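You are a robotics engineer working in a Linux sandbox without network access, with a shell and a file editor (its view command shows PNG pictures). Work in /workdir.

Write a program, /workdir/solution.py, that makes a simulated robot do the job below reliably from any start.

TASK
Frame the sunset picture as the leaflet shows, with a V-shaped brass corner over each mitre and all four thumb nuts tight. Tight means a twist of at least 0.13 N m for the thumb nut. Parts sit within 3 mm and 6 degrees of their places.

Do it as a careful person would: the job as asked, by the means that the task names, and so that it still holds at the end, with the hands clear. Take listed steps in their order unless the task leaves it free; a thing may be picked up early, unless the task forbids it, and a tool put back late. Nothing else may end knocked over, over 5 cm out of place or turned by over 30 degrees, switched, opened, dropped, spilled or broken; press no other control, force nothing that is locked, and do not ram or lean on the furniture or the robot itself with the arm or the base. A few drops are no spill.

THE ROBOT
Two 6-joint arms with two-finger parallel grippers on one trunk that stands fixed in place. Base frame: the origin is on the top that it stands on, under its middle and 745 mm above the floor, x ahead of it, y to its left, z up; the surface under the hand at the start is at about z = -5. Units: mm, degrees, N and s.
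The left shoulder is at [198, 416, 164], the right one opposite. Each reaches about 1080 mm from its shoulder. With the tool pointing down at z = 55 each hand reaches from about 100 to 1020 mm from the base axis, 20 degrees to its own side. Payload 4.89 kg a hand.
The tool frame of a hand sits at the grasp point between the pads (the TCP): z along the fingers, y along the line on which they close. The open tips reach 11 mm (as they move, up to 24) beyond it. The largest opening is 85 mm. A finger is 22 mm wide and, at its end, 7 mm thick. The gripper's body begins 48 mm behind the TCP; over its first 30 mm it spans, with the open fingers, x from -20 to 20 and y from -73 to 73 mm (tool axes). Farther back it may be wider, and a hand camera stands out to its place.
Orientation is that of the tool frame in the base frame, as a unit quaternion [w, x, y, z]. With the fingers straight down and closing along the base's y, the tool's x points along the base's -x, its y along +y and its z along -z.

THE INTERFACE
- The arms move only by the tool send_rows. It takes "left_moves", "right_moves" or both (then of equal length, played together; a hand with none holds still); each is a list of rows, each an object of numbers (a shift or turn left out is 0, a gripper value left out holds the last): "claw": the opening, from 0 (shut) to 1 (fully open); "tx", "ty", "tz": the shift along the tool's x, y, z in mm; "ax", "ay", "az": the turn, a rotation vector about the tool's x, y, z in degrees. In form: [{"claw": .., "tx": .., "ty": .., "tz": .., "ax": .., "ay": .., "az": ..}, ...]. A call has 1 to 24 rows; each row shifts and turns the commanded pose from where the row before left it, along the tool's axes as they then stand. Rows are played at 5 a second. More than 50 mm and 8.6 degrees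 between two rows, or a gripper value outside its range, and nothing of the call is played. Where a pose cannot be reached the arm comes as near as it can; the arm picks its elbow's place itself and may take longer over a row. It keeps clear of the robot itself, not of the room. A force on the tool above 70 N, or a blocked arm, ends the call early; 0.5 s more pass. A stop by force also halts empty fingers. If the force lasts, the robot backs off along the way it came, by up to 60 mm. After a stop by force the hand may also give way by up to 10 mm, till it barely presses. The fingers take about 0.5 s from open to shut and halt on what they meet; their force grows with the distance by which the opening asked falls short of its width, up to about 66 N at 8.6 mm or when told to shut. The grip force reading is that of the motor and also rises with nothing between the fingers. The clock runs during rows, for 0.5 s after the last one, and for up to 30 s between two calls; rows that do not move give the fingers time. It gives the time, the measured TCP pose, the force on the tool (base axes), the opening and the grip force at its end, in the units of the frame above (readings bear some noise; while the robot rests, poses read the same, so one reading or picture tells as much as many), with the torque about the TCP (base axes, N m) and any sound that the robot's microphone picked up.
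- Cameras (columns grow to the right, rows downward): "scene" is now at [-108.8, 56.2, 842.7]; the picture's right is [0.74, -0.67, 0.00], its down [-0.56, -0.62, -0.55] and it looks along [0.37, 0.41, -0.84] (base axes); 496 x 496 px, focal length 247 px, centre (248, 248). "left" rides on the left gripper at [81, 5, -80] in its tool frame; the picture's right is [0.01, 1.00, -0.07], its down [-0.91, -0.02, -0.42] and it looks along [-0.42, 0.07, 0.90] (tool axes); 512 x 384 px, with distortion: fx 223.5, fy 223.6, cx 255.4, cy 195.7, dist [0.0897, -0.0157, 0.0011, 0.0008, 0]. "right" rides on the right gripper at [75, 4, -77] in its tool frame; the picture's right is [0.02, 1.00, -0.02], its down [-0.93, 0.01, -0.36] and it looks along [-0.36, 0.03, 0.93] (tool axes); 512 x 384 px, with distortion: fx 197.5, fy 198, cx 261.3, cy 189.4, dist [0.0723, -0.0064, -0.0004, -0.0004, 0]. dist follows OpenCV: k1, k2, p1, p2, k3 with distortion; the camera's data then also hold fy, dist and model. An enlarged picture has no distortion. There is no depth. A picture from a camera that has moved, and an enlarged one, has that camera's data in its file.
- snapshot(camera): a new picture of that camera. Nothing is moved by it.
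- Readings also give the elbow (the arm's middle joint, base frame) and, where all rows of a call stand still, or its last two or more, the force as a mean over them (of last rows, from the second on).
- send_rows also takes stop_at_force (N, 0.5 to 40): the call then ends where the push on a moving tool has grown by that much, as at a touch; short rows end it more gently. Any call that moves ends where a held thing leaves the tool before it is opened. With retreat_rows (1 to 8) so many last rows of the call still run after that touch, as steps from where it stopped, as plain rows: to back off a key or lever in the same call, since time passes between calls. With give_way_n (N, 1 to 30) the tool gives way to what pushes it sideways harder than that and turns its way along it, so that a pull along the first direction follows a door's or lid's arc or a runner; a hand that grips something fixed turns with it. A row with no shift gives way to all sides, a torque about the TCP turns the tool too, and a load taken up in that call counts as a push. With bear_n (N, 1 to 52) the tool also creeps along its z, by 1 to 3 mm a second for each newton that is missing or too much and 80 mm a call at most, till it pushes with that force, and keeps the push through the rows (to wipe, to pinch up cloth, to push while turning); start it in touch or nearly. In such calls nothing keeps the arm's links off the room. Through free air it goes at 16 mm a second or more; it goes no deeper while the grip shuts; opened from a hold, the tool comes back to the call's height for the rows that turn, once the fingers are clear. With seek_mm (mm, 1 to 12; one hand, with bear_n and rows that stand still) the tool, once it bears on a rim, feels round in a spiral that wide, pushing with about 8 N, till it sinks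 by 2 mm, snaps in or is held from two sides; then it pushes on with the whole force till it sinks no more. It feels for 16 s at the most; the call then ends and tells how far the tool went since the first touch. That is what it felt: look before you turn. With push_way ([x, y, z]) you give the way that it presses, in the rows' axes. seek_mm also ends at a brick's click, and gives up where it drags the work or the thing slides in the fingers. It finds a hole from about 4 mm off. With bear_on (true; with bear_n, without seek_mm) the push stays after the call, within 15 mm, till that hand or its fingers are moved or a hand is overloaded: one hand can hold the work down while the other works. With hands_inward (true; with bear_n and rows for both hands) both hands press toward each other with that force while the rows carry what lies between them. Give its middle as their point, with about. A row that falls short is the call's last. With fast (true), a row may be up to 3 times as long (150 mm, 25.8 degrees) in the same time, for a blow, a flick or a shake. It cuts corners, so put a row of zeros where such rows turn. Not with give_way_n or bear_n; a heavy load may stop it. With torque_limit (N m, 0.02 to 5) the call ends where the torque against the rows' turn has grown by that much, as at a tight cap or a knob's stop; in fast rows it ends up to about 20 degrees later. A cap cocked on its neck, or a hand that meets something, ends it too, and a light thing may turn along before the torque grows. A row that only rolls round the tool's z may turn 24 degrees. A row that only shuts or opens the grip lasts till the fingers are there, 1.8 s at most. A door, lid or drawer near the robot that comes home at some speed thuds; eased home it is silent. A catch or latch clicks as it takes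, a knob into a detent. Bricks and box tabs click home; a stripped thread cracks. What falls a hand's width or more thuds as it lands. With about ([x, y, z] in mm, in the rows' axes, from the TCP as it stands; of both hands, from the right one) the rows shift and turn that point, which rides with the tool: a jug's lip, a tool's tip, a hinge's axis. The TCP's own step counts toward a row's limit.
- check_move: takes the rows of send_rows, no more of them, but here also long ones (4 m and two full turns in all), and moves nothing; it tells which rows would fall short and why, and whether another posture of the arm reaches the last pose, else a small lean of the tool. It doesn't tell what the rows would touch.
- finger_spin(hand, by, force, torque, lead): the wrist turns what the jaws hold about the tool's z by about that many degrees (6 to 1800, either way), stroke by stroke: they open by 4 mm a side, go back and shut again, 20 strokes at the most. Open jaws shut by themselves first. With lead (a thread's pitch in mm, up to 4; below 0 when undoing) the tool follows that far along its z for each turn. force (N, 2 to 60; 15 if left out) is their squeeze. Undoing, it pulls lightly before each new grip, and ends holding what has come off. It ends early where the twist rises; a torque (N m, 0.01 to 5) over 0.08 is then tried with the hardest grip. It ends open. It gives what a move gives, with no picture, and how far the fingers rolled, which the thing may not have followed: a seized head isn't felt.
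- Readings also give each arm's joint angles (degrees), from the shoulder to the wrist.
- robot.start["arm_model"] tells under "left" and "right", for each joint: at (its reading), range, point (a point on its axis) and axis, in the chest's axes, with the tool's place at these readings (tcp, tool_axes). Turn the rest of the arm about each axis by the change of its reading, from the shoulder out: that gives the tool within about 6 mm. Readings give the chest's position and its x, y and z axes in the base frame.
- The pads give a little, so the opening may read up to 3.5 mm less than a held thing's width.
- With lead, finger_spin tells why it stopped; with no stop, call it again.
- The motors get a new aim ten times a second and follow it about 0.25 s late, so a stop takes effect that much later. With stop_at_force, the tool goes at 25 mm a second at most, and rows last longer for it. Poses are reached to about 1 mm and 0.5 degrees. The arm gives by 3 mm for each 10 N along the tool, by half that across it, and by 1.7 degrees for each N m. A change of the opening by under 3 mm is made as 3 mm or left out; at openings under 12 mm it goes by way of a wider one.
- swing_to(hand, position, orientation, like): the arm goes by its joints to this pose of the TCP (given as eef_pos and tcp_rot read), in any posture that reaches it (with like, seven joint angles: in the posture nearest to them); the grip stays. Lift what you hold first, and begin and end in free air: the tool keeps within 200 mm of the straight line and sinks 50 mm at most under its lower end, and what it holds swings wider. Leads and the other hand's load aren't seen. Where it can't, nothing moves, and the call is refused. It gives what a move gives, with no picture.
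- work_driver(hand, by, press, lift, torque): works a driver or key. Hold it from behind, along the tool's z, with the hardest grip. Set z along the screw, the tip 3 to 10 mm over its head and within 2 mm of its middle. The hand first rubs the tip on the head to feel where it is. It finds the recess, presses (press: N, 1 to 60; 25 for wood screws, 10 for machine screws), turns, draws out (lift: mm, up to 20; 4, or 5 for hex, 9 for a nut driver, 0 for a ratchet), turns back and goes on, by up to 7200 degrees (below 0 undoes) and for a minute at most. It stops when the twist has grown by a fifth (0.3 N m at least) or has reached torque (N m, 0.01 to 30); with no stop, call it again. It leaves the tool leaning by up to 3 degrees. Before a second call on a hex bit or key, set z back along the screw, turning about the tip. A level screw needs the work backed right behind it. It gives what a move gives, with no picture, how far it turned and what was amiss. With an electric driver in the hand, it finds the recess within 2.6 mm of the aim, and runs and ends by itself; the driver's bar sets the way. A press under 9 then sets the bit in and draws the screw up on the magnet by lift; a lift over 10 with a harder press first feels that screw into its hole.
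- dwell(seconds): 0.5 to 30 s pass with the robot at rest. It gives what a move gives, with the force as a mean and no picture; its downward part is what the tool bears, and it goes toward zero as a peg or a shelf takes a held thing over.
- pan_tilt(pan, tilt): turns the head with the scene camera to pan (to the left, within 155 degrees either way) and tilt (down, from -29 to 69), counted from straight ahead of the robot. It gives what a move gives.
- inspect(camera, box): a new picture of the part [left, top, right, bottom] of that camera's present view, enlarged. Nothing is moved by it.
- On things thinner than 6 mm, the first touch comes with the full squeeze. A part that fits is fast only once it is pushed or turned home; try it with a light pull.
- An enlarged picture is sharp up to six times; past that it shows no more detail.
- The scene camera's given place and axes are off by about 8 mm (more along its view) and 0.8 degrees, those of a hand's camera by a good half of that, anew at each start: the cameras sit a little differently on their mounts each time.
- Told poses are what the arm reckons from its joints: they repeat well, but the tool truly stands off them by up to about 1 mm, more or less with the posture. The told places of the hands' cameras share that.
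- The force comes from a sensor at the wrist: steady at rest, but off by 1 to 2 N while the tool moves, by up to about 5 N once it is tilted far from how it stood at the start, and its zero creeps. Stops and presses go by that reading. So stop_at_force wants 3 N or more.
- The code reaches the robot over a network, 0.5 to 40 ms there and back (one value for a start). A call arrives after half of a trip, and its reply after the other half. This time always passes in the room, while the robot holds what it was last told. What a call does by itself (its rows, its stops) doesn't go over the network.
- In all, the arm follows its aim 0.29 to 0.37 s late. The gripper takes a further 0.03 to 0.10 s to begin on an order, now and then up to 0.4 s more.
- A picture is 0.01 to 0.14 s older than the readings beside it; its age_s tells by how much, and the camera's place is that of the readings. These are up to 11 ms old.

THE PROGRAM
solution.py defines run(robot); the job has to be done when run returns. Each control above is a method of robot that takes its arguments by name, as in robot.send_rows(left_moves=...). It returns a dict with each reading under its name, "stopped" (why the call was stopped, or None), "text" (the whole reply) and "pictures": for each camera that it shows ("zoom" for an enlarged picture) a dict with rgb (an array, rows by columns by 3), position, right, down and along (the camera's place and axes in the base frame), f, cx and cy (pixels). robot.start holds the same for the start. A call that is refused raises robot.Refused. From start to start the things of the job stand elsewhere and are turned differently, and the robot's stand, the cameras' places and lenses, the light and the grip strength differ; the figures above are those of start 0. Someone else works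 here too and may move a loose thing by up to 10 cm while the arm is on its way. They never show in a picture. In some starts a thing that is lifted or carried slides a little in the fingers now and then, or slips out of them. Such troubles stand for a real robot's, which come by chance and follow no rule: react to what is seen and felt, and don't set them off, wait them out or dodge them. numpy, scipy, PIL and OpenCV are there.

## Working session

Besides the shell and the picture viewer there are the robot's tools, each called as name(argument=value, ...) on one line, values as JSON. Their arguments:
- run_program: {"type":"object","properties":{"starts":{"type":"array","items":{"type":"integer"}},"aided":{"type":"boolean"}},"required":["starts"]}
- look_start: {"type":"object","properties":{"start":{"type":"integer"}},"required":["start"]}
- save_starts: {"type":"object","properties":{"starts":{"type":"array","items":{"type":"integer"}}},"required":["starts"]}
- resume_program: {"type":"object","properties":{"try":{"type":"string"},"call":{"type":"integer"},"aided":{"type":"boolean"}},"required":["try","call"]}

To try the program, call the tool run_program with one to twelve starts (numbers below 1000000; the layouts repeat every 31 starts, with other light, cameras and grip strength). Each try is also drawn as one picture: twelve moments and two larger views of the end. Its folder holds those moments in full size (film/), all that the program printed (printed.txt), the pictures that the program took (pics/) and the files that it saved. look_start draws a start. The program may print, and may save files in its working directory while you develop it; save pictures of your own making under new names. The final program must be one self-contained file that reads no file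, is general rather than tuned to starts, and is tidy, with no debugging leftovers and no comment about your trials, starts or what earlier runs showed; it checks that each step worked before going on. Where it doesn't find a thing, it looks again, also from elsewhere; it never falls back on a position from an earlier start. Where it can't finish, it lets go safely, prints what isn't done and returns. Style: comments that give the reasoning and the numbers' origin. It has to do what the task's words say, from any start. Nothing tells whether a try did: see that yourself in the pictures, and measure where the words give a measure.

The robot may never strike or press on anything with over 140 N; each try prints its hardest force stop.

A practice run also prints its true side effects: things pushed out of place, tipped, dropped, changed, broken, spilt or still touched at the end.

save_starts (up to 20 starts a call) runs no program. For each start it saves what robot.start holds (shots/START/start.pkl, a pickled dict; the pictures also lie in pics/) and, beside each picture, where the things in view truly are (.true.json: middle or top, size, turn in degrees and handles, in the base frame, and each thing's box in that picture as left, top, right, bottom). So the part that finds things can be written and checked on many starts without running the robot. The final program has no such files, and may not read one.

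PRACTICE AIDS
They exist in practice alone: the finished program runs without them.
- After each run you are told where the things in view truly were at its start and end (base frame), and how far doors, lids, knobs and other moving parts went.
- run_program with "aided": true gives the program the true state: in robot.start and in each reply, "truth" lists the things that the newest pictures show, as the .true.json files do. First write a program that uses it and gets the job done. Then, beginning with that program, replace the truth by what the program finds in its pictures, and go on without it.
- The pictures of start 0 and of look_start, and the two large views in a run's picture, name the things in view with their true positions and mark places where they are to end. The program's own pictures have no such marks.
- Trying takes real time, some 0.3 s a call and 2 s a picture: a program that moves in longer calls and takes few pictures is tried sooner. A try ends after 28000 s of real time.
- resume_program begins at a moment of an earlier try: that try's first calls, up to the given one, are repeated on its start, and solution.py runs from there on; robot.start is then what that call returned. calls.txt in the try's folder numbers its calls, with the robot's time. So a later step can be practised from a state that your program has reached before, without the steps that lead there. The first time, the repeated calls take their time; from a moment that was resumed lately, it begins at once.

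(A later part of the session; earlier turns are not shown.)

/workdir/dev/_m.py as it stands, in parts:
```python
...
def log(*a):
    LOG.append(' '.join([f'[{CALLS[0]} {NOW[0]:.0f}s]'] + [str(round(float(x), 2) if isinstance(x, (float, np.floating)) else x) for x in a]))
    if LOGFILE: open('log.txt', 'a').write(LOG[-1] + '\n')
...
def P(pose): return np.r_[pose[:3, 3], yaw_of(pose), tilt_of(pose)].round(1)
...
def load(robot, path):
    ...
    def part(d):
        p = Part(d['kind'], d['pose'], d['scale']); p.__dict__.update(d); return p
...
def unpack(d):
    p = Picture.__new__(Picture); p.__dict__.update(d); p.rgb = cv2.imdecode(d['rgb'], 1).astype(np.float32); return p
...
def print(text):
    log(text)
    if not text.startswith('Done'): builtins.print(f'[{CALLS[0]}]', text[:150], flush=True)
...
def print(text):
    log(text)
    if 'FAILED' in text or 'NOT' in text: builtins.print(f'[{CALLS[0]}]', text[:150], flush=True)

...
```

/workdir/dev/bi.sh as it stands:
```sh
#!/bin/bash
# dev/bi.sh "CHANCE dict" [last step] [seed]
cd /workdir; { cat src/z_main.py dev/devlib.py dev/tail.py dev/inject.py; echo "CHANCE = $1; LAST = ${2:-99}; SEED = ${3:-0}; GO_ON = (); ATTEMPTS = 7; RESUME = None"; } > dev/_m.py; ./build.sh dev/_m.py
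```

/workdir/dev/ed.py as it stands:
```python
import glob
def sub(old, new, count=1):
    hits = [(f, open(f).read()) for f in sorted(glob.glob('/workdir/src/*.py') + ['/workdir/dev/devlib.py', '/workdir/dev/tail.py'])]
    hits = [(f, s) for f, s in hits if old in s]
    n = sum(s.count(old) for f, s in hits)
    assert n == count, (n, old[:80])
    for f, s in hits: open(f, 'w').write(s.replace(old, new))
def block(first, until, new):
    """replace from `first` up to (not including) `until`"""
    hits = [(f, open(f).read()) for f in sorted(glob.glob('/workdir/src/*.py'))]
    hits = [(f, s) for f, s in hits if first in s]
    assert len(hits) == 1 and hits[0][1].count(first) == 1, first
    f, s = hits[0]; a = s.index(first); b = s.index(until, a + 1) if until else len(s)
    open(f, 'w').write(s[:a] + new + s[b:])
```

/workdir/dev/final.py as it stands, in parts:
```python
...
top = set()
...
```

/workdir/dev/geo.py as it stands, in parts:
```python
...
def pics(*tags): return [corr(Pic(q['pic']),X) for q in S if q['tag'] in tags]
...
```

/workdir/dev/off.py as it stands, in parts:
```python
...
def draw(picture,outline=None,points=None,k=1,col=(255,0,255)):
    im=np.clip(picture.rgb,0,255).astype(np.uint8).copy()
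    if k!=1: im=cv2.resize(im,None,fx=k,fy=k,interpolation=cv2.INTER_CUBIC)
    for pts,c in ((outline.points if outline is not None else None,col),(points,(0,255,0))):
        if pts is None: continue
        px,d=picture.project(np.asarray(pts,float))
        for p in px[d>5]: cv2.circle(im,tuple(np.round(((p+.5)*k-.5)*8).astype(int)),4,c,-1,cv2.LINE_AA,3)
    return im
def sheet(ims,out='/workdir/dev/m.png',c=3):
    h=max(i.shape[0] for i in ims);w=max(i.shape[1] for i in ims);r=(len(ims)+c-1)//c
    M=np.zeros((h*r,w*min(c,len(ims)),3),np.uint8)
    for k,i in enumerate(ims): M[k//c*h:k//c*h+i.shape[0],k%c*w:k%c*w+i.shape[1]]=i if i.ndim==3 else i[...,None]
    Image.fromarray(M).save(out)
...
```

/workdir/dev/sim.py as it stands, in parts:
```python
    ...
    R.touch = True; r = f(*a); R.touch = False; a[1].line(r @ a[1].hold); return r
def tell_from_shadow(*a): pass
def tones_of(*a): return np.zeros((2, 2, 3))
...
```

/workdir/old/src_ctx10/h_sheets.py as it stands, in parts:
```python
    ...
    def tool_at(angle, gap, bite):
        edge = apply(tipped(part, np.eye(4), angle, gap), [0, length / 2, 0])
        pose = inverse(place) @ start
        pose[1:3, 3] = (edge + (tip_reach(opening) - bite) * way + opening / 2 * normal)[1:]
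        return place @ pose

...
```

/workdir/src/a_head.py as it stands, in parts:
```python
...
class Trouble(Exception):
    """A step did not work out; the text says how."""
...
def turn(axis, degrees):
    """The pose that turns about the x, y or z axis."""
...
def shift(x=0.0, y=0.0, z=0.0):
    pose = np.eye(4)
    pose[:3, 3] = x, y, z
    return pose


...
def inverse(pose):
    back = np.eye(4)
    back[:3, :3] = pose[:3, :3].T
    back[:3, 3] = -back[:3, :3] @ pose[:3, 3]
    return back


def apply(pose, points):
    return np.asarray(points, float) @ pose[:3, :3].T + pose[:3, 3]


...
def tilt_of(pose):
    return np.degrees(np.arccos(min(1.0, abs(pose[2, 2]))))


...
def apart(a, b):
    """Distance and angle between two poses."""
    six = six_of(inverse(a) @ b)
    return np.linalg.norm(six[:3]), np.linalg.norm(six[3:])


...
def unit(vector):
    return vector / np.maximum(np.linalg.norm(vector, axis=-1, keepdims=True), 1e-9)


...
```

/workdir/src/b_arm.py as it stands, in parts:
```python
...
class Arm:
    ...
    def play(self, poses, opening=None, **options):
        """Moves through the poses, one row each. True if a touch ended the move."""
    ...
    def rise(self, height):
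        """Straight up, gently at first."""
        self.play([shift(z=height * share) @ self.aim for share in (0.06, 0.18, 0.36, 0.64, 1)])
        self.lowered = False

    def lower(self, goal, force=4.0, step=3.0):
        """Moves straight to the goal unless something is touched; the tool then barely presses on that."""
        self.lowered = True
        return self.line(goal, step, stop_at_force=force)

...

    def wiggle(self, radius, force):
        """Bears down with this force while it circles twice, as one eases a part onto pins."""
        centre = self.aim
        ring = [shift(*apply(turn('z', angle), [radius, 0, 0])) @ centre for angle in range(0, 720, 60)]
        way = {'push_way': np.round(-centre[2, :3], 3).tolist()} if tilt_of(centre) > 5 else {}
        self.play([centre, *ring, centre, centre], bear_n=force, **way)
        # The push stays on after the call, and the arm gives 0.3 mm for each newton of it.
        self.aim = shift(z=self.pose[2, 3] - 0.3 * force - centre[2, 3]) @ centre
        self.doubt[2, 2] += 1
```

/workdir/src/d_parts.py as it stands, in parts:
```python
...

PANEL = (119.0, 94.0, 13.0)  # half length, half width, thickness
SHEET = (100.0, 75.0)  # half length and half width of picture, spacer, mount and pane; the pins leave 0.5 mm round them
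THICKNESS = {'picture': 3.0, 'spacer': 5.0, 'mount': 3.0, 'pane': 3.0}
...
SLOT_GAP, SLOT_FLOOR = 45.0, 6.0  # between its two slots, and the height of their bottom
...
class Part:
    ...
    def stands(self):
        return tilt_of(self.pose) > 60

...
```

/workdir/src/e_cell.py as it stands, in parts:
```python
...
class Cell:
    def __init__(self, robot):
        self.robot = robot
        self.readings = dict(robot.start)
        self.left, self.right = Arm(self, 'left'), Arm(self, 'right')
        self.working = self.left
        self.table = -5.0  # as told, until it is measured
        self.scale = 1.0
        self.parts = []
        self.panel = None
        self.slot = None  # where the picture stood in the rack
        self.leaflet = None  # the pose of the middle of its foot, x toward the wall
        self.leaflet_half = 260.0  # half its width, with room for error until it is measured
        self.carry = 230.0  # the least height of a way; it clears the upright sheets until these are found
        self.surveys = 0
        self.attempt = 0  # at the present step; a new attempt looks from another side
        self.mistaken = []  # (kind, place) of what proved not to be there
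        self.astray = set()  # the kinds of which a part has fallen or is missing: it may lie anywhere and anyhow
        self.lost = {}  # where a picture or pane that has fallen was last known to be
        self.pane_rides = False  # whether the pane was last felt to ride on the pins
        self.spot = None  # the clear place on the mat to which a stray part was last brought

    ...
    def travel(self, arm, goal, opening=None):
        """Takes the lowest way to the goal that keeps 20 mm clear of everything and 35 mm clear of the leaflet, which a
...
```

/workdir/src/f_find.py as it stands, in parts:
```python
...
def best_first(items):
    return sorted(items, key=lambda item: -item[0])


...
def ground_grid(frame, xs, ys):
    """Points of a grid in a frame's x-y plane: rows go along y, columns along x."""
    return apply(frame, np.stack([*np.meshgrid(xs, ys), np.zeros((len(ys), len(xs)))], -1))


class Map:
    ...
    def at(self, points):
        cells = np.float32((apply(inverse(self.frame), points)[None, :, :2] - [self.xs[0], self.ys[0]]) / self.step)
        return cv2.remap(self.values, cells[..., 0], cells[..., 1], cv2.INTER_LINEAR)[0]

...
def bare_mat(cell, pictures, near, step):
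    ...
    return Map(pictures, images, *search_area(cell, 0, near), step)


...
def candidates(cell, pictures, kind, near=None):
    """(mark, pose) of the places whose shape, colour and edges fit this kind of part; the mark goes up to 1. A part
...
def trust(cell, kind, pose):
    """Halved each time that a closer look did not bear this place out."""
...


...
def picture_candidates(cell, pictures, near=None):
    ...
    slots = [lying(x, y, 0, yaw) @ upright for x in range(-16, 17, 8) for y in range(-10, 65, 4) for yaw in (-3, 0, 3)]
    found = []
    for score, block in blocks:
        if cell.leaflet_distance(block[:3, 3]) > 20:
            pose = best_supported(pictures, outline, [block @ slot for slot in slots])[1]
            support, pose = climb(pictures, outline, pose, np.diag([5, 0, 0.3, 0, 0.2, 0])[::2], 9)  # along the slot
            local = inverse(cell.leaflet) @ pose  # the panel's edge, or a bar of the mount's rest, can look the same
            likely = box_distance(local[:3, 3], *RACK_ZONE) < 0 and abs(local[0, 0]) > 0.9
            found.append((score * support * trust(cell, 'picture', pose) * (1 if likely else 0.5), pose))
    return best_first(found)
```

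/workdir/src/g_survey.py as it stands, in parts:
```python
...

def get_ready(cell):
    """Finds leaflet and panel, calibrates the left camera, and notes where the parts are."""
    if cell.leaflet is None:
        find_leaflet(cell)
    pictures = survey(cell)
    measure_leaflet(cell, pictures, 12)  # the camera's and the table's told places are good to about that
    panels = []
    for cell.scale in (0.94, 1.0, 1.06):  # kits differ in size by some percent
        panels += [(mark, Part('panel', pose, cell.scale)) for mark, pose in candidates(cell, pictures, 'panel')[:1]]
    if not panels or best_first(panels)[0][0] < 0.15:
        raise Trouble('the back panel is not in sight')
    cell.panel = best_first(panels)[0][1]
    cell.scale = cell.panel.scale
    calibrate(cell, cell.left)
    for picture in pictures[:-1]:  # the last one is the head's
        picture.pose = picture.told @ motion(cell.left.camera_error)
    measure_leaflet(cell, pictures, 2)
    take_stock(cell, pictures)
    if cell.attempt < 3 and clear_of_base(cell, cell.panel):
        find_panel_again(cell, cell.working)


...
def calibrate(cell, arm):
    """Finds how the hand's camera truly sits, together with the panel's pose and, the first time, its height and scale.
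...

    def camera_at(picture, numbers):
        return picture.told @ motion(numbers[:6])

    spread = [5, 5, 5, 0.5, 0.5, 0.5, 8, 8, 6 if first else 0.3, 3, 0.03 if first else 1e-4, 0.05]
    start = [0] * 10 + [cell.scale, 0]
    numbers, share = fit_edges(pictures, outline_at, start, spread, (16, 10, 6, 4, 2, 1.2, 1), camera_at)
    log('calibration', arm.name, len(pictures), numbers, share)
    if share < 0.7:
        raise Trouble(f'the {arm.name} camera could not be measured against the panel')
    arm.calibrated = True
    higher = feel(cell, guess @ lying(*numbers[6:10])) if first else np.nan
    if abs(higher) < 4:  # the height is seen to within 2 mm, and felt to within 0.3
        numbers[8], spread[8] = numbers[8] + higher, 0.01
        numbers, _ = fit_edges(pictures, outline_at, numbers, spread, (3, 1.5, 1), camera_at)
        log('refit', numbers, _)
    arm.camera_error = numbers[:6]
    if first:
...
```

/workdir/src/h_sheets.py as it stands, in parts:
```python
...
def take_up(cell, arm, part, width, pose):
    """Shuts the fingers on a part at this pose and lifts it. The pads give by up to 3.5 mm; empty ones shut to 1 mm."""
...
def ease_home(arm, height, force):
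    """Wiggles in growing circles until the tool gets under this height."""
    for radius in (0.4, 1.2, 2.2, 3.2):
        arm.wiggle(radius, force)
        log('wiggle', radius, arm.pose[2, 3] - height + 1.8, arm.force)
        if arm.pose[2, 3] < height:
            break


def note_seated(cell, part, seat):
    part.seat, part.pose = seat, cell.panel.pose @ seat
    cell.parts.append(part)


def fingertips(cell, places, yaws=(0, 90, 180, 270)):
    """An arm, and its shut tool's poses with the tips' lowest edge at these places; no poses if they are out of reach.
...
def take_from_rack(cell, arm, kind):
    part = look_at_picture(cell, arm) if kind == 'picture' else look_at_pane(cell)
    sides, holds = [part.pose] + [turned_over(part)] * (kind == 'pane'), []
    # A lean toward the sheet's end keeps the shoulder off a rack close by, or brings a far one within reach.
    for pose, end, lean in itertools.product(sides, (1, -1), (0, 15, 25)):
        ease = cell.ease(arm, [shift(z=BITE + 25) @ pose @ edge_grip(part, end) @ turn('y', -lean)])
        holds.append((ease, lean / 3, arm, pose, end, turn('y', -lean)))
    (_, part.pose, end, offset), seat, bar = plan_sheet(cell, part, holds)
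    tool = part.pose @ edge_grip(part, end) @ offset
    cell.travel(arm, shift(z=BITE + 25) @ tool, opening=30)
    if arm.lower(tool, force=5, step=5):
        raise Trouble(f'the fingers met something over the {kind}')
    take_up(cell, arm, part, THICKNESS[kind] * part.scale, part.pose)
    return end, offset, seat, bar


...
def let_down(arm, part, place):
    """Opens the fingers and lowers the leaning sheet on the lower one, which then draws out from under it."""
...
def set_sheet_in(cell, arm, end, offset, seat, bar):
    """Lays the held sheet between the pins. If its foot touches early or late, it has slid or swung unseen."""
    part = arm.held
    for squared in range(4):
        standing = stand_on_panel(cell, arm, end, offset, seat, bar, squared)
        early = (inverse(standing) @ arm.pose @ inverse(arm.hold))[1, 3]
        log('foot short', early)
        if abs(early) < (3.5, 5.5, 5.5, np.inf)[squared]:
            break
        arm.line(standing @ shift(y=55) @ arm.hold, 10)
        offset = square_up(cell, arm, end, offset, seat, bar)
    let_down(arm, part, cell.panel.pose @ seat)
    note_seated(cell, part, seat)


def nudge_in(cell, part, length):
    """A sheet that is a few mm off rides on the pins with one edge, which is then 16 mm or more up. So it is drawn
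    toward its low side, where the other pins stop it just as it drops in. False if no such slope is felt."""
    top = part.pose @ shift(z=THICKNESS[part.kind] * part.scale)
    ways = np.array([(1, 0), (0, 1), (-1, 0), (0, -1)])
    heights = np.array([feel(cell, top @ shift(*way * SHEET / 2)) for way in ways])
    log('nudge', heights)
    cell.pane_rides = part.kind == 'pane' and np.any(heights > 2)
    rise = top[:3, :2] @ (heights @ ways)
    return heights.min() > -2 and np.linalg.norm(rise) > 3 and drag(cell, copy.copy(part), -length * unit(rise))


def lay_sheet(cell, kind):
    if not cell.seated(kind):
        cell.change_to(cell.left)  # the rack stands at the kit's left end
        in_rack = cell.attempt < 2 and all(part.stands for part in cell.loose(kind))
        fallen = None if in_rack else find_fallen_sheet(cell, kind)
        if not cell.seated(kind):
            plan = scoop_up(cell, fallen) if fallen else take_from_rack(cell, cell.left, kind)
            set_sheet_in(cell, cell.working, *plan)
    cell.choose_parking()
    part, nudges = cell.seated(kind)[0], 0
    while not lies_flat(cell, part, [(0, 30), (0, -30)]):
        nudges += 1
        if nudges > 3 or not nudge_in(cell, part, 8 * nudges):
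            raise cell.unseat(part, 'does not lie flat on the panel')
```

```bash
cd /workdir && for s in 506 507 509 512 513 515; do echo == $s; grep -E "MISPL|nudge|Trouble|scoop|fallen" runs/059_start$s/log.txt | cut -c1-130; done; echo; grep -v "seen \(long\|short\|corner\|nut\|mount\|spacer\)" runs/059_start514/log.txt | cut -c1-170 | head -70
```

```text
== 506
[104 191s] MISPLACED [-3.1  2.1  0.   1.7  0. ]
[202 350s] MISPLACED [0. 0. 0. 2. 0.]
== 507
[70 132s] MISPLACED [ 6.8  0.   0.  -0.4  0. ]
[101 189s] nudge [20.71 14.31  7.31 13.91]
[193 335s] MISPLACED [-2.4  2.6  0.   2.3  0. ]
[224 396s] nudge [ 8.24 13.24  9.74  4.54]
[246 439s] nudge [ 8.24 13.04  9.84  4.54]
[268 483s] nudge [ 8.04 13.04  9.64  4.44]
[278 502s] Trouble with the pane: the pane does not lie flat on the panel.
[286 511s] fallen pane [318.9 590.1  20.7 168.    4.2] 0.79
[292 526s] fallen pane [319.  590.   21.4 168.    4.3] 0.74
[294 551s] scoop left -1 20 65.86 8.0
== 509
[94 197s] MISPLACED [ 0.  -6.7  0.   0.   0. ]
[208 384s] MISPLACED [ 2.9 -0.7  0.   0.5  0. ]
[240 449s] nudge [10.43  8.13  2.8   6.94]
== 512
[103 183s] MISPLACED [ 2.9 -8.1  0.   1.6  0. ]
[214 363s] MISPLACED [ 2.6  0.   0.  -1.8  0. ]
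== 513
[102 208s] MISPLACED [0. 0. 0. 0. 0.]
[204 373s] MISPLACED [0. 0. 0. 3. 0.]
== 515
[101 190s] MISPLACED [3.5 0.  0.  2.8 0. ]
[131 247s] nudge [21.22 14.52  7.82 14.42]
[153 290s] nudge [20.32 13.72  6.92 13.52]
[175 331s] nudge [20.22 13.62  7.02 13.62]
[185 349s] Trouble with the picture: the picture does not lie flat on the panel.
[192 356s] fallen picture [298.2 123.5  22.3 104.2   7.3] 0.74
[198 370s] fallen picture [298.1 123.5  22.3 104.2   7.5] 0.78
[200 394s] scoop left 1 38 52.33 18.0
[332 601s] MISPLACED [ 0.  -6.6  0.  -1.2  0. ]

[0 0s] STEP 0 finding the kit
[9 11s] leaflet 0.59 [ 532.5 -109.1   -5.    -8.     0. ]
[30 44s] leaflet 0.51 [ 535. -115.   -5.   -4.    0.]
[30 44s] leaflet [ 530.6 -111.    -5.    -4.6    0. ] 214.09 0.91
[58 84s] calibration left 9 [-0.66 -0.05  8.51  0.07 -0.35 -0.41 -6.93  6.96  7.62  0.29  0.86 -0.  ] 0.79
[58 84s] leaflet 0.56 [ 524.8 -104.7    3.7   -6.     0. ]
[58 84s] leaflet [ 525.8 -104.2    3.7   -4.5    0. ] 216.26 0.96
[58 84s]    seen picture [376.1 473.4  73.2  -3.3  90. ] 0.26
[58 84s] Done: finding the kit.
[58 84s] STEP 1 measuring the right camera
[80 158s] calibration right 6 [ -3.85   3.57 -12.37  -0.5   -0.06   1.18  -4.5    0.02  -0.08  -0.37   0.86  -0.02] 0.58
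[80 158s] Trouble with measuring the right camera: the right camera could not be measured against the panel.
[88 181s] panel [ 32.8    5.97 -87.26] 0.36
[88 181s] Trouble with measuring the right camera: the back panel is not where it was.
[92 186s] panel [32.16 21.73 90.06] 0.57
[92 186s] Trouble with measuring the right camera: the back panel is not where it was.
[93 187s] Done: measuring the right camera.
[93 187s] STEP 2 the picture
[99 196s] Trouble with the picture: the picture is not where it seemed to be.
[119 231s]    seen picture [352.8 511.4  73.2 -14.7  90. ] 0.27
[125 264s] Trouble with the picture: the picture is not where it seemed to be.
[133 276s] fallen picture [491.7 302.9  -1.4 175.    4.1] 0.6
[139 294s] fallen picture [503.3 293.6  10.   85.    0.1] 0.57
[158 335s]    seen picture [293.6 400.2  73.2 -23.9  90. ] 0.25
[164 365s] Trouble with the picture: the picture is not where it seemed to be.
[171 374s] fallen picture [498.3 292.2  10.3  87.6   6.4] 0.64
[177 391s] fallen picture [502.5 292.5   6.5  85.9   5. ] 0.6
[177 391s] plans [] 0
[177 391s] shove [ 25.98 -15.     0.  ]
[181 419s] Trouble with the picture: the picture cannot be brought to the panel.
[188 426s] fallen picture [506.5 285.7   5.1  83.6   3.5] 0.65
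[194 441s] fallen picture [506.9 283.7   8.1  83.4   3.3] 0.67
[194 441s] plans [] 0
[194 441s] shove [ 19.28 -22.98   0.  ]
[198 470s] Trouble with the picture: the picture cannot be brought to the panel.
[205 479s] fallen picture [514.9 314.8  28.2  77.2  10.6] 0.63
[212 503s] fallen picture [514.8 313.3  26.1  77.4   8.1] 0.61
[212 503s] plans [] 0
[212 503s] shove [19.28 22.98  0.  ]
[216 530s] Trouble with the picture: the picture cannot be brought to the panel.
[223 540s] fallen picture [514.7 279.4   9.1  83.8   2.1] 0.58
[229 555s] fallen picture [514.8 279.2   7.1  84.    4.4] 0.57
[247 596s]    seen picture [325.5 329.3  73.2 165.3  90. ] 0.21
[253 625s] Trouble with the picture: the picture is not where it seemed to be.
[254 627s] FAILED the picture
[254 627s] NOT DONE from step 2
[257 630s] final panel [487.8 312.9  14.8  84.9   0. ] 0.86
[258 632s] Done: taking the hands clear.
```

```bash
cd /workdir && grep -v "seen \(long\|short\|corner\|nut\|mount\|spacer\)\|touch\|plans\|peaks" runs/059_start511/log.txt | cut -c1-170 | sed -n 11,80p
```

```text
[59 88s] STEP 1 measuring the right camera
[89 164s] calibration right 9 [ 2.78  2.66 -5.7   0.14 -0.02  0.34 -0.1  -0.01  0.54 -0.    0.93  0.01] 0.95
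[89 164s] Done: measuring the right camera.
[89 164s] STEP 2 the picture
[97 184s] picture [392.  502.3  65.8 173.8  90. ] 0.63
[97 184s] printed -19.1 wood 0.66
[100 194s] grip picture 2.7 2.8
[101 196s] MISPLACED [-5.3 -4.8  0.   0.   0. ]
[105 204s] panel [0.3  0.12 0.02] 0.96
[109 210s] foot short 3.11
[111 215s] Trouble with the picture: the left arm: stopped in row 13 (left hand): the force on the tool passed its limit at 78 N (the readings are from after the stop); t
[140 263s]    seen picture [396.4 546.   65.8  -5.9  90. ] 0.41
[146 296s] picture [395.8 547.8  65.8  -6.   90. ] 0.38
[146 296s] printed -7.99 wood 0.11
[149 303s] grip picture 2.7 2.8
[153 311s] panel [ 0.09  0.22 -0.03] 0.81
[157 316s] foot short 21.25
[161 326s] square 27.69 4.59 [ 3.7  2.6 12.3]
[168 335s] panel [-0.29  0.01  0.03] 0.68
[172 341s] foot short 2.28
[195 384s] nudge [ 8.99 15.69 22.79 15.79]
[195 384s] shove [-7.88  1.35 -0.  ]
[217 428s] nudge [ 7.79 14.69 21.49 14.99]
[217 428s] shove [-15.81   2.48  -0.  ]
[239 469s] nudge [ 7.89 14.79 21.59 14.69]
[239 469s] shove [-23.59   4.4   -0.  ]
[249 488s] Trouble with the picture: the picture does not lie flat on the panel.
[257 500s] fallen picture [326.3 143.5  15.9 169.9   8. ] 0.71
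[263 515s] fallen picture [326.2 143.5  15.9 169.9   8.1] 0.75
[266 543s] scoop left -1 20 70.25 18.0
[268 554s] grip picture 5.3 4.8
[272 560s] panel [-1.17 -3.73  0.39] 0.97
[276 567s] foot short -2.76
[299 611s] nudge [16.29 24.19 18.69 11.59]
[299 611s] shove [-0.14  8.    0.  ]
[322 660s] nudge [15.69 23.19 17.09 10.69]
[322 660s] shove [ 0.94 15.97  0.  ]
[344 710s] nudge [2.89 2.69 2.69 2.89]
[344 710s] Trouble with the picture: the picture does not lie flat on the panel.
[352 725s] fallen picture [318.5 146.4   2.7 170.2   0.6] 0.62
[359 745s] fallen picture [333.7 143.4   2.9 170.3   0.2] 0.77
[359 745s] shove [ 25.98 -15.     0.  ]
[363 773s] Trouble with the picture: the picture cannot be brought to the panel.
[370 780s] fallen picture [335.  144.    3.7 170.2   1.5] 0.69
[376 796s] fallen picture [317.8 146.3   3.2 170.3   0.2] 0.78
[394 854s] nudge [2.79 2.79 2.89 2.79]
[394 854s] Trouble with the picture: the picture does not lie flat on the panel.
[401 861s] fallen picture [334.1 143.4   3.1 170.3   0.2] 0.75
[407 878s] fallen picture [317.6 146.3   2.9 170.3   0.1] 0.79
[425 935s] nudge [2.69 2.69 2.79 2.79]
[425 935s] Trouble with the picture: the picture does not lie flat on the panel.
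[432 944s] fallen picture [318.1 146.1   3.9 170.3   0.2] 0.68
[438 960s] fallen picture [333.7 143.6   3.5 170.3   0.1] 0.79
[438 960s] shove [ 25.98 -15.     0.  ]
[442 989s] Trouble with the picture: the picture cannot be brought to the panel.
[443 990s] FAILED the picture
[443 990s] NOT DONE from step 2
[446 995s] final panel [318.4 146.8   2.3 170.2   0. ] 0.93
[449 1003s] Done: taking the hands clear.
```

```bash
cd /workdir && cat dev/tr.py | head -20; python3 dev/tr.py 059_start515 131 136;  python3 dev/tr.py 059_start515 153 158; python3 dev/tr.py 059_start515 175 180; python3 - <<'EOF'
import pickle
for run,calls in (('059_start515',(100,115,180,200)),('059_start507',(190,200,275,290)),('059_start511',(160,170,245,260))):
    T=pickle.load(open(f'/workdir/runs/{run}/trace.pkl','rb'))
    for t in T:
        if t.get('truth') and t['name']=='snapshot' and (calls[0]<t['call']<calls[1] or calls[2]<t['call']<calls[3]):
            print(run,t['call'],[(x['name'][-7:],x['centre'],x['yaw'],x['tilt']) for x in t['truth'] if x['name'] in('frame back panel','sunset picture','clear pane') and x['tilt']<45 or x['tilt']>135] if all('tilt' in x for x in t['truth']) else [(x['name'][-7:],x['centre'],x['yaw'],x['tilt']) for x in t['truth'] if x['name'] in('frame back panel','sunset picture','clear pane')])
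EOF
```

```text
#!/usr/bin/env python3
# dev/tr.py run lo hi [thing]: calls with readings
import sys, pickle, glob, numpy as np
T = pickle.load(open(glob.glob(f'/workdir/runs/{sys.argv[1]}')[0] + '/trace.pkl', 'rb'))
for t in T:
    if int(sys.argv[2]) <= t['call'] <= int(sys.argv[3]) and t['name'] == 'send_rows':
        h = 'left' if 'left_moves' in t['args'] else 'right'; rows = t['args'][h + '_moves']
        near = sorted([x for x in t.get('truth') or [] if len(sys.argv) > 4 and sys.argv[4] in x['name']], key=lambda x: np.linalg.norm(np.subtract(x['centre'], t[h + '_eef_pos'])))[:1]
        extra = np.round(t[h + '_joint angles']).astype(int).tolist() if sys.argv[-1] == 'j' else [(np.int_(x['centre']).tolist(), int(x['yaw']), x['tilt']) for x in near]
        print(t['call'], h[0], len(rows), *[f'{k[:6]}={v}' for k, v in t['args'].items() if 'moves' not in k], t[h + '_eef_pos'], 'F', t[h + '_force'], 'o', t[h + '_opening'], t[h + '_grip_force'], extra or '', (t['stopped'] or '').replace('stopped in ', '').replace(f' ({h} hand)', '')[:45])
131 l 5 [263.9, 119.1, 90.1] F [0.4, 0.2, 0.0] o 0.0 68.0  
132 l 13 [300.9, 128.5, 75.1] F [0.3, 0.4, 0.7] o 0.0 68.9  
133 l 22 stop_a=3 [300.6, 128.2, 48.8] F [0.3, 0.6, 2.0] o 0.0 68.4  row 11: the force on the tool changed by as m
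134 l 9 stop_a=20 [298.4, 136.9, 47.9] F [0.7, 0.1, 1.0] o 0.0 68.1  
135 l 5 [298.9, 136.3, 92.9] F [0.1, 0.1, 0.1] o 0.0 68.6  
136 l 2 [329.3, 136.1, 72.8] F [0.4, 0.5, 0.4] o 0.0 68.0  
153 l 5 [263.7, 119.1, 89.1] F [0.6, 0.5, -0.1] o 0.0 68.2  
154 l 2 [300.2, 130.4, 74.9] F [0.7, 0.4, 0.3] o 0.0 68.7  
155 l 22 stop_a=3 [300.7, 130.1, 48.8] F [-0.5, 0.3, 1.8] o 0.0 68.5  row 11: the force on the tool changed by as m
156 l 9 stop_a=20 [296.1, 145.1, 47.2] F [0.3, -0.2, 0.4] o 0.0 68.2  
157 l 5 [295.5, 145.5, 92.5] F [0.0, 0.2, -0.2] o 0.0 68.3  
158 l 2 [330.1, 135.4, 72.9] F [0.1, -0.2, 0.8] o 0.0 68.6  
175 l 5 [263.9, 118.8, 88.9] F [0.4, -0.1, -0.1] o 0.0 68.8  
176 l 2 [299.5, 131.1, 75.2] F [0.1, 0.1, 0.5] o 0.0 68.8  
177 l 22 stop_a=3 [299.7, 131.0, 48.4] F [0.1, 0.3, 1.4] o 0.0 68.0  row 11: the force on the tool changed by as m
178 l 9 stop_a=20 [294.0, 154.2, 47.0] F [0.4, -0.2, 0.3] o 0.0 68.5  
179 l 5 [293.6, 154.6, 92.2] F [0.1, 0.3, 0.0] o 0.0 68.1  
180 l 3 [329.7, 135.4, 73.3] F [0.5, 0.5, 1.0] o 0.0 68.3  
059_start515 104 [('k panel', [300.0, 128.0, 19.0], -75.0, 0)]
059_start515 189 [('k panel', [298.0, 126.0, 19.0], -76.0, 0), ('picture', [298.0, 123.0, 24.0], -76.0, 8)]
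059_start515 192 [('k panel', [298.0, 126.0, 19.0], -76.0, 0), ('picture', [298.0, 123.0, 24.0], -76.0, 8)]
059_start515 195 [('k panel', [298.0, 126.0, 19.0], -76.0, 0), ('picture', [298.0, 123.0, 24.0], -76.0, 8)]
059_start515 198 [('k panel', [298.0, 126.0, 19.0], -76.0, 0), ('picture', [298.0, 123.0, 24.0], -76.0, 8)]
059_start507 197 [('k panel', [319.0, 588.0, 17.0], -14.0, 0), ('picture', [319.0, 588.0, 8.0], -14.0, 0)]
059_start507 283 [('k panel', [319.0, 588.0, 17.0], -14.0, 0), ('picture', [320.0, 588.0, 8.0], -14.0, 0), ('ar pane', [318.0, 590.0, 27.0], 168.0, 174)]
059_start507 286 [('k panel', [319.0, 588.0, 17.0], -14.0, 0), ('picture', [320.0, 588.0, 8.0], -14.0, 0), ('ar pane', [318.0, 590.0, 27.0], 168.0, 174)]
059_start507 289 [('k panel', [319.0, 588.0, 17.0], -14.0, 0), ('picture', [320.0, 588.0, 8.0], -14.0, 0), ('ar pane', [318.0, 590.0, 27.0], 168.0, 174)]
059_start511 168 [('k panel', [317.0, 144.0, 13.0], -10.0, 0), ('picture', [326.0, 156.0, 52.0], 172.0, 41)]
059_start511 254 [('k panel', [317.0, 145.0, 13.0], -10.0, 0), ('picture', [326.0, 144.0, 17.0], 170.0, 8), ('ar pane', [316.0, 145.0, 18.0], -10.0, 172)]
059_start511 257 [('k panel', [317.0, 145.0, 13.0], -10.0, 0), ('picture', [326.0, 144.0, 17.0], 170.0, 8), ('ar pane', [316.0, 145.0, 18.0], -10.0, 172)]
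```

```bash
cd /workdir && cat > /tmp/p.py <<'EOF'
__name__='x'
exec(open('/workdir/dev/off.py').read())
run='/workdir/runs/059_start514'
cell=load(None,run+'/state_1.pkl'); pics=[unpack(d) for d in pickle.load(open(run+'/pics.pkl','rb')) if 9<d['call']<=30]
for p in pics: p.pose=p.told
cell.table=-5; cell.leaflet[2,3]=-5
for cell.scale in (0.94,1,1.06):
    print(cell.scale,[(round(m,2),P(p)[[0,1,3]].round().tolist()) for m,p in candidates(cell,pics,'panel')[:5]])
sheet([draw(p) for p in pics])
EOF
python3 /tmp/p.py; grep -h "calibration left" runs/0[345]*/log.txt | sed 's/\[ /[/' | awk '{print $(NF-2), $(NF-3), $NF}' | head -0; python3 - <<'EOF'
import glob,re
v={}
for f in glob.glob('/workdir/runs/*/log.txt'):
    for l in open(f):
        m=re.search(r'calibration (\w+) \d+ \[(.*)\] ([\d.]+)',l)
        if m: n=[float(x) for x in m[2].split()]; v[f.split('start')[1][:-8],m[1]]=(n[10],float(m[3]),n[8])
import numpy as np
for h in 'left','right':
    a=np.array([x for k,x in v.items() if k[1]==h]); print(len(a),np.sort(a[:,0])[[0,1,2,-2,-1]],np.sort(a[:,1])[:10],np.sort(a[:,2])[[0,1,-2,-1]])
EOF
```

```text
0.94 [(np.float64(0.2), [495.0, 318.0, 84.0]), (np.float64(0.1), [323.0, 48.0, 90.0]), (np.float64(0.1), [288.0, 49.0, 89.0]), (np.float64(0.1), [303.0, 24.0, -0.0]), (np.float64(0.1), [303.0, 24.0, -0.0])]
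1 [(np.float64(0.1), [319.0, 57.0, 90.0]), (np.float64(0.09), [294.0, 55.0, 90.0]), (np.float64(0.08), [293.0, 63.0, 89.0]), (np.float64(0.08), [320.0, 77.0, 88.0]), (np.float64(0.07), [478.0, 321.0, 86.0])]
1.06 [(np.float64(0.2), [306.0, 66.0, 88.0]), (np.float64(0.08), [477.0, 317.0, 83.0]), (np.float64(0.07), [478.0, 331.0, 85.0]), (np.float64(0.06), [486.0, 386.0, 83.0]), (np.float64(0.06), [310.0, -316.0, -2.0])]
133 [0.86 0.92 0.93 1.08 1.08] [0.79 0.86 0.87 0.88 0.91 0.91 0.91 0.92 0.92 0.93] [-5.26 -5.05  5.68  7.62]
114 [0.86 0.92 0.93 1.08 1.08] [0.45 0.58 0.83 0.9  0.91 0.93 0.93 0.93 0.93 0.93] [-1.   -0.97  0.66  1.04]
```

View /workdir/dev/m.png

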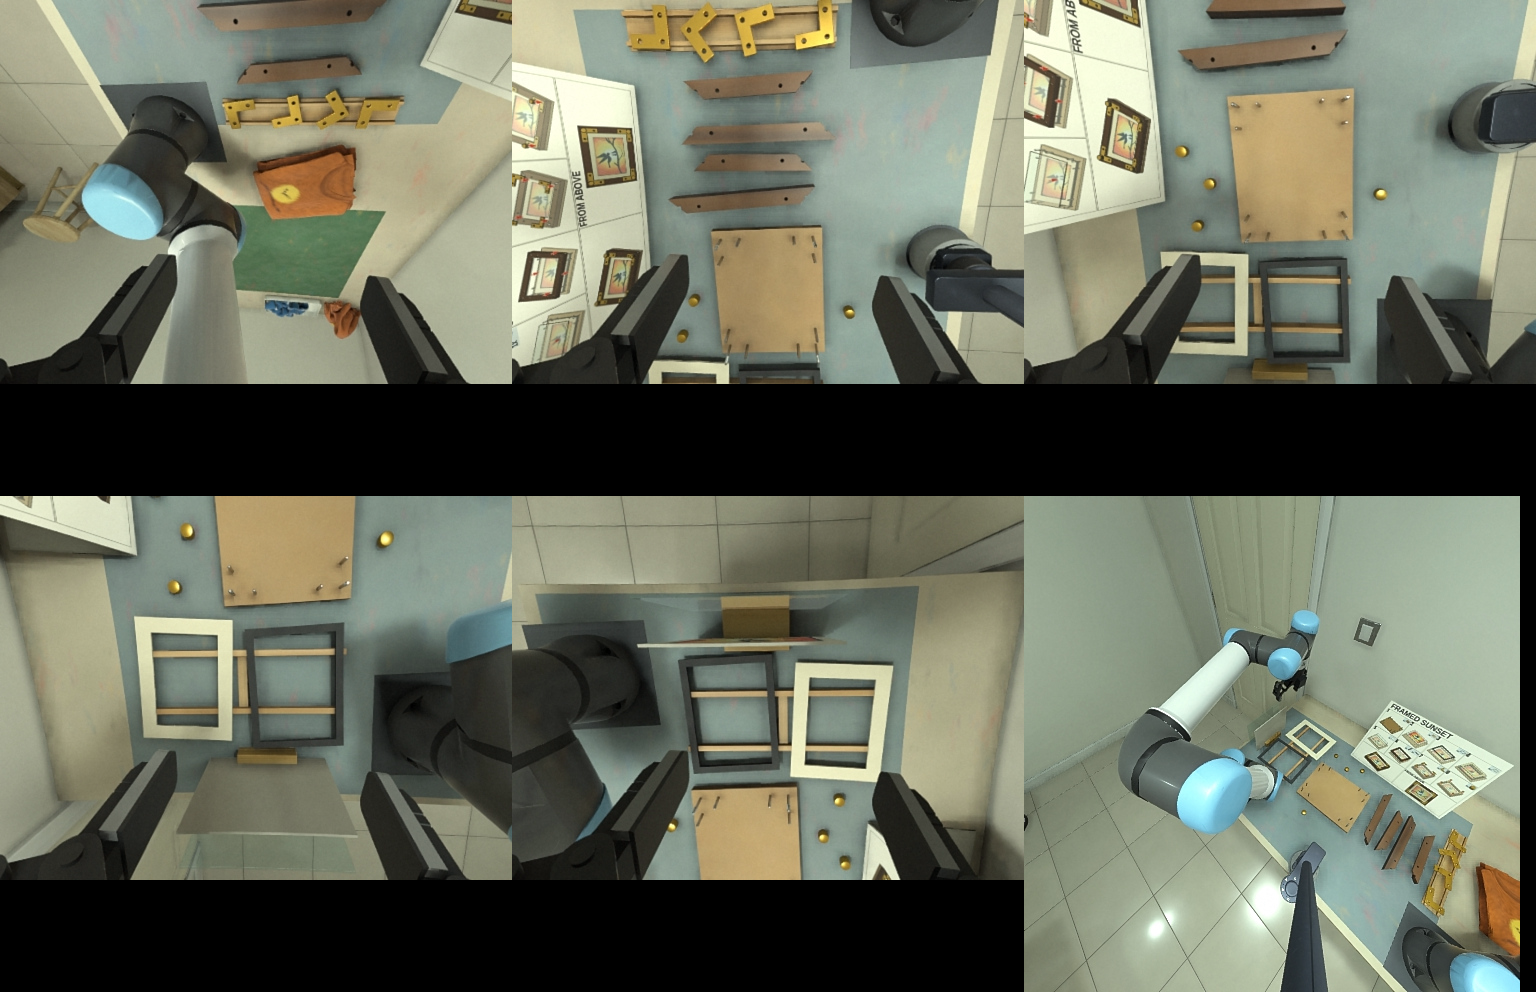

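```bash
cd /workdir
cat > /tmp/e7.py <<'EOF'
exec(open('/workdir/dev/ed.py').read())
block("    panels = []\n", "    calibrate(cell, cell.left)\n", """    cell.panel = find_bare_panel(cell, pictures)
    cell.scale = cell.panel.scale
""")
sub("def get_ready(cell):", '''def find_bare_panel(cell, pictures):
    """The panel at the size that it seems to have. The mount is nearly as large, but the mat shows through it."""
    mat, panels = bare_mat(cell, pictures, None, 5), []
    for cell.scale in np.linspace(*SCALES, 7):
        for mark, pose in candidates(cell, pictures, 'panel')[:3]:
            middle = ground_grid(pose, np.arange(-70, 71, 10.0), np.arange(-45, 46, 10.0)).reshape(-1, 3)
            panels.append((mark * (1 - mat.at(middle).mean()), Part('panel', pose, cell.scale)))
    if not panels or best_first(panels)[0][0] < 0.15 / (1 + cell.attempt):
        raise Trouble('the back panel is not in sight')
    log('panels', [(round(float(m), 2), round(float(p.scale), 2), *np.int_(p.pose[:2, 3]).tolist()) for m, p in best_first(panels)[:8]])
    return best_first(panels)[0][1]


def get_ready(cell):''')
sub("""PANEL = (119.0,""", """SCALES = (0.89, 1.13)  # kits differ by up to 8 percent, and seem 3 larger or smaller before the table is measured
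PANEL = (119.0,""")
sub("""    if share < 0.7:
        raise Trouble(f'the {arm.name} camera""", """    if share < 0.7 or not SCALES[0] < numbers[10] < SCALES[1]:
        raise Trouble(f'the {arm.name} camera""")
# rub
block("    def wiggle(self, radius, force):", None, '''    def rub(self, shifts, force):
        """Bears down with this force while it goes through level shifts from where it stands."""
        start = self.aim
        way = {'push_way': np.round(-start[2, :3], 3).tolist()} if tilt_of(start) > 5 else {}
        self.play([shift(*each) @ start for each in ((0, 0), *shifts, shifts[-1])], bear_n=force, **way)
        # The push stays on after the call, and the arm gives 0.3 mm for each newton of it.
        self.aim = shift(*shifts[-1][:2], self.pose[2, 3] - 0.3 * force - start[2, 3]) @ start
        self.doubt[2, 2] += 1
''')
sub("""        arm.wiggle(radius, force)
""", """        arm.rub([apply(turn('z', angle), [radius, 0, 0]) for angle in range(0, 720, 60)] + [(0, 0)], force)
""")
block("    rise = top[:3, :2] @ (heights @ ways)", "def lay_sheet(", """    rise = top[:3, :2] @ (heights @ ways)
    arm, tools = fingertips(cell, [top])
    if not (tools and heights.min() > -2 and np.linalg.norm(rise) > 3):
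        return False
    cell.travel(arm, shift(z=38) @ tools[0], opening=0)
    arm.lower(tools[0], force=3)
    arm.rub([-share * length * unit(rise) for share in (0, 0, *np.linspace(0, 1, 12))], force=5)
    log('rubbed', arm.pose[2, 3] - tools[0][2, 3], arm.force)
    arm.rise(45)
    return True


""")
sub("""    let_down(arm, part, cell.panel.pose @ seat)
    note_seated(cell, part, seat)
""", """    note_seated(cell, part, seat)
    let_down(arm, part, part.pose)
""")
EOF
python3 /tmp/e7.py; python3 dev/final.py -n -l | head -4; python3 dev/tr.py 059_start511 108 114; grep -n "def let_down" -A16 src/h_sheets.py
```

```text
lines 2783 long 0
unused top []
unused attr set() []
shadows in shift {'z'}
108 l 1 [279.3, 112.7, 159.3] F [-2.2, -0.5, -1.2] o 2.7 33.3  
109 l 19 stop_a=3 [283.6, 136.0, 125.3] F [-2.3, -2.2, -1.7] o 2.7 32.4  row 17: the force on the tool changed by as m
110 l 3 [283.6, 135.9, 125.3] F [-2.3, -1.6, -0.8] o 38.0 0.6  
111 l 15 [276.5, 101.5, 78.1] F [-2.8, -2.5, -1.8] o 35.0 0.7  row 13: the force on the tool passed its limi
112 l 2 [276.7, 102.6, 81.5] F [-2.3, -2.0, -1.1] o 45.6 0.1  
113 l 1 [276.7, 102.5, 81.4] F [-2.1, -1.6, -1.0] o 55.5 0.2  
114 l 5 [277.5, 103.4, 130.9] F [-2.2, -1.6, -1.4] o 55.5 0.1  
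281:def let_down(arm, part, place):
282-    """Opens the fingers and lowers the leaning sheet on the lower one, which then draws out from under it."""
283-    length, thickness = 2 * SHEET[1] * part.scale, THICKNESS[part.kind] * part.scale
284-    opening = 38.0  # the upper finger then clears the sheet when it lies flat
285-    tool_at = functools.partial(finger_under, part, place, arm.aim, opening)
286-    arm.held = None
287-    arm.play([arm.aim] * 3, opening)
288-    first = SLANT - np.degrees((opening - thickness) / 2 / length)
289-    # On the way down the finger pushes the foot up to the far pins; the near edge passes the pins' tips at 10 degrees.
290-    steps = [*np.linspace((first, thickness, BITE - 2), (22, thickness, 12), 7)[1:], (22, 0, 12), (22, -3, 12),
291-             (21, -3, 12), (18, -2, 11), (15, -1, 10), (13, 0, 9), (11, 0, 8), (9, 0, 7), (7, 0, 6)]
292-    arm.play([tool_at(*step) for step in steps])
293-    arm.lower(tool_at(2, 0, 5), force=3)
294-    arm.play([shift(*(out * place[:3, 1] + [0, 0, 1])) @ arm.aim for out in range(0, 11, 2)])
295-    arm.line(arm.aim @ shift(z=-50))
296-
297-
```

```bash
cd /workdir && cat > /tmp/e8.py <<'EOF'
exec(open('/workdir/dev/ed.py').read())
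sub("""    arm.play([tool_at(*step) for step in steps])
""", """    arm.play([tool_at(*step) for step in steps], stop_at_force=15)
""")
sub("""        self.leaflet = None  # the pose""", """        self.taken = None  # its pose there, once the fingers have borne it out
        self.leaflet = None  # the pose""")
sub("""    take_up(cell, arm, part, THICKNESS[kind] * part.scale, part.pose)
""", """    take_up(cell, arm, part, THICKNESS[kind] * part.scale, part.pose)
    cell.taken = part.pose
""")
sub("""            found.append((score * support * trust(cell, 'picture', pose) * (1 if likely else 0.5), pose))
""", """            if cell.taken is None or abs((inverse(cell.taken) @ pose)[2, 3]) < SLOT_GAP / 2:  # else it is the pane
                found.append((score * support * trust(cell, 'picture', pose) * (1 if likely else 0.5), pose))
""")
EOF
python3 /tmp/e8.py; grep -n "def take_up" -A24 src/h_sheets.py | grep -n "source"; cat > /tmp/p.py <<'EOF'
__name__='x'
exec(open('/workdir/dev/off.py').read())
seen=set(); t0=time.time()
for run in sorted(glob.glob('/workdir/runs/0[45]*'))[::-1][int(sys.argv[1])::2]:
    n=run.split('start')[1]
    if n in seen or not os.path.exists(run+'/state_1.pkl') or not os.path.exists(run+'/pics.pkl') or time.time()-t0>480: continue
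    seen.add(n)
    L=[l for l in open(run+'/log.txt') if '] leaflet' in l or 'calibration left' in l]
    last=[int(l[1:].split()[0]) for l in L if 'calibration' in l][0]
    cell=load(None,run+'/state_1.pkl'); all_=[d for d in pickle.load(open(run+'/pics.pkl','rb')) if 9<d['call']<=last]
    k=[i for i,d in enumerate(all_) if d['size'][0]==496][-1]
    pics=[unpack(d) for d in all_[max(0,k-5):k+1]]
    for p in pics: p.pose=p.told
    cell.table=-5; cell.leaflet[2,3]=-5; true=cell.panel; cell.attempt=0
    t=time.time(); part=find_bare_panel(cell,pics); m=eval(LOG[-1].split('panels')[1])
    wrong=[x for x in m if np.hypot(x[2]-true.pose[0,3],x[3]-true.pose[1,3])>60]
    print(n,round(true.scale,2),m[0][:2],round(apart(part.pose,true.pose)[0]),wrong[:1],round(time.time()-t),end=' | ',flush=True)
EOF
(python3 /tmp/p.py 0 > /tmp/a0 2>&1 &  python3 /tmp/p.py 1 > /tmp/a1 2>&1; wait); cat /tmp/a0 /tmp/a1
```

```text
13:31-    arm.held, arm.hold, arm.source = part, inverse(pose) @ arm.aim, pose
515 1.03 (0.43, 1.01) 4 [(0.11, 1.01, 316, 62)] 12 | 513 0.94 (0.56, 0.97) 5 [(0.08, 1.13, 276, -465)] 13 | 511 0.93 (0.55, 0.93) 6 [] 12 | 507 1.0 (0.3, 0.97) 7 [] 12 | 432 0.98 (0.43, 0.97) 2 [] 12 | 430 1.08 (0.67, 1.09) 6 [(0.15, 1.09, 333, 78)] 13 | 428 1.01 (0.54, 1.01) 5 [] 12 | 426 0.97 (0.74, 0.97) 6 [] 13 | 420 0.94 (0.37, 0.97) 3 [(0.07, 1.13, 275, -476)] 13 | 424 1.02 (0.63, 1.05) 10 [] 13 | 422 1.03 (0.58, 1.05) 2 [(0.12, 1.05, 318, 66)] 12 | 418 0.94 (0.48, 0.93) 6 [] 12 | 409 0.93 (0.62, 0.93) 18 [] 12 | 416 0.99 (0.43, 0.97) 4 [] 12 | 413 0.94 (0.66, 0.97) 5 [] 12 | 411 1.0 (0.58, 1.01) 3 [] 12 | 407 0.95 (0.61, 0.97) 5 [] 13 | 402 0.99 (0.42, 1.01) 4 [] 12 | 400 0.97 (0.52, 0.97) 6 [] 12 | 385 0.99 (0.53, 1.01) 6 [] 12 | 372 1.05 (0.7, 1.05) 2 [] 12 | 375 0.96 (0.48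, 0.97) 1 [] 12 | 373 0.95 (0.59, 0.97) 7 [] 12 | 371 0.99 (0.74, 1.01) 6 [] 11 | 369 0.97 (0.54, 1.01) 5 [] 11 | 367 0.96 (0.52, 0.97) 3 [] 11 | 365 1.07 (0.74, 1.09) 6 [] 11 | 363 1.04 (0.57, 1.05) 7 [] 11 | 351 0.94 (0.57, 0.97) 7 [] 11 | 339 0.98 (0.48, 1.01) 2 [] 11 | 337 1.08 (0.72, 1.09) 5 [(0.16, 1.09, 338, 80)] 11 | 335 1.01 (0.61, 1.01) 5 [] 11 | 333 0.97 (0.72, 0.97) 6 [(0.13, 0.97, 332, 17)] 11 | 331 1.02 (0.7, 1.05) 4 [] 11 | 329 1.03 (0.25, 1.01) 6 [(0.08, 1.01, 320, 64)] 11 | 327 0.94 (0.24, 0.93) 3 [(0.05, 1.09, 356, -462)] 11 | 325 0.93 (0.53, 0.93) 10 [] 10 | 323 0.99 (0.6, 1.01) 5 [] 10 | 320 0.94 (0.31, 0.97) 5 [] 11 | 328 1.07 (0.5, 1.09) 5 [(0.12, 1.01, 349, -576)] 11 | 326 0.94 (0.63, 0.97) 4 [] 11 | 514 0.86 (0.48, 1.09) 304 [(0.48, 1.09, 305, 69)] 12 | 512 0.94 (0.66, 0.93) 4 [] 13 | 509 0.99 (0.56, 1.01) 5 [] 12 | 506 0.95 (0.72, 0.97) 11 [] 12 | 440 0.93 (0.66, 0.93) 15 [] 13 | 433 0.98 (0.58, 1.01) 5 [] 13 | 431 0.97 (0.6, 0.97) 3 [] 12 | 429 0.96 (0.54, 1.01) 4 [] 12 | 427 1.07 (0.68, 1.09) 5 [] 12 | 425 1.04 (0.63, 1.05) 5 [] 13 | 423 0.99 (0.75, 1.01) 5 [] 12 | 421 1.07 (0.66, 1.09) 4 [] 12 | 419 0.94 (0.27, 0.97) 5 [] 12 | 413 0.94 (0.66, 0.97) 6 [] 12 | 417 1.05 (0.56, 1.05) 5 [] 12 | 414 1.0 (0.72, 1.01) 4 [] 12 | 412 0.96 (0.43, 0.93) 3 [] 12 | 410 1.01 (0.6, 1.01) 4 [] 12 | 408 1.04 (0.66, 1.05) 4 [] 12 | 403 1.05 (0.55, 1.09) 9 [] 12 | 401 0.98 (0.46, 0.97) 3 [] 12 | 391 1.03 (0.65, 1.05) 1 [] 12 | 375 0.96 (0.56, 0.97) 2 [] 12 | 383 1.0 (0.54, 1.01) 4 [] 12 | 374 1.04 (0.71, 1.05) 5 [] 11 | 372 1.05 (0.71, 1.05) 3 [] 11 | 370 0.98 (0.39, 1.01) 3 [] 11 | 368 1.08 (0.67, 1.09) 8 [] 11 | 366 1.01 (0.56, 1.05) 5 [] 11 | 364 0.97 (0.66, 0.97) 7 [] 11 | 362 1.02 (0.49, 1.01) 4 [(0.14, 1.01, 351, 239)] 11 | 340 0.98 (0.66, 1.01) 5 [] 11 | 338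 0.97 (0.56, 0.97) 2 [] 11 | 336 0.96 (0.64, 0.97) 5 [] 11 | 334 1.07 (0.5, 1.09) 6 [] 11 | 332 1.04 (0.64, 1.05) 4 [] 11 | 330 0.99 (0.71, 1.01) 12 [] 11 | 328 1.07 (0.5, 1.09) 5 [(0.11, 1.01, 350, -580)] 11 | 326 0.94 (0.63, 0.97) 4 [] 11 | 324 1.05 (0.26, 1.05) 5 [] 10 | 321 1.0 (0.71, 1.01) 9 [] 11 | 329 1.03 (0.25, 1.01) 5 [(0.08, 1.01, 320, 63)] 11 | 
```

```bash
cd /workdir && cat > /tmp/e9.py <<'EOF'
exec(open('/workdir/dev/ed.py').read())
sub("""        self.taken = None  # its pose there, once the fingers have borne it out
""", "")
sub("""    cell.taken = part.pose
""", "")
sub("""            if cell.taken is None or abs((inverse(cell.taken) @ pose)[2, 3]) < SLOT_GAP / 2:  # else it is the pane
""", """            taken = cell.left.source  # once it has been held, a sheet in any other slot can only be the pane
            if taken is None or abs((inverse(taken) @ pose)[2, 3]) < SLOT_GAP / 2:
""")
EOF
python3 /tmp/e9.py; python3 dev/final.py -n -l | head -3; dev/bi.sh "dict(misplace=1)" 7 && sed -i 's/^def tell_from_shadow/def find_bare_panel(cell, pictures): return Part("panel", R.world.panel.pose, R.world.scale)\ndef tell_from_shadow/' dev/sim.py && python3 dev/sim.py 3
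```

```text
lines 2785 long 0
unused top []
unused attr set() []
2960 solution.py
3 22s 483 leaflet=32@5 sheet=77@1 arm=77@1 llllllllllllll3 ['17', '17']    
```

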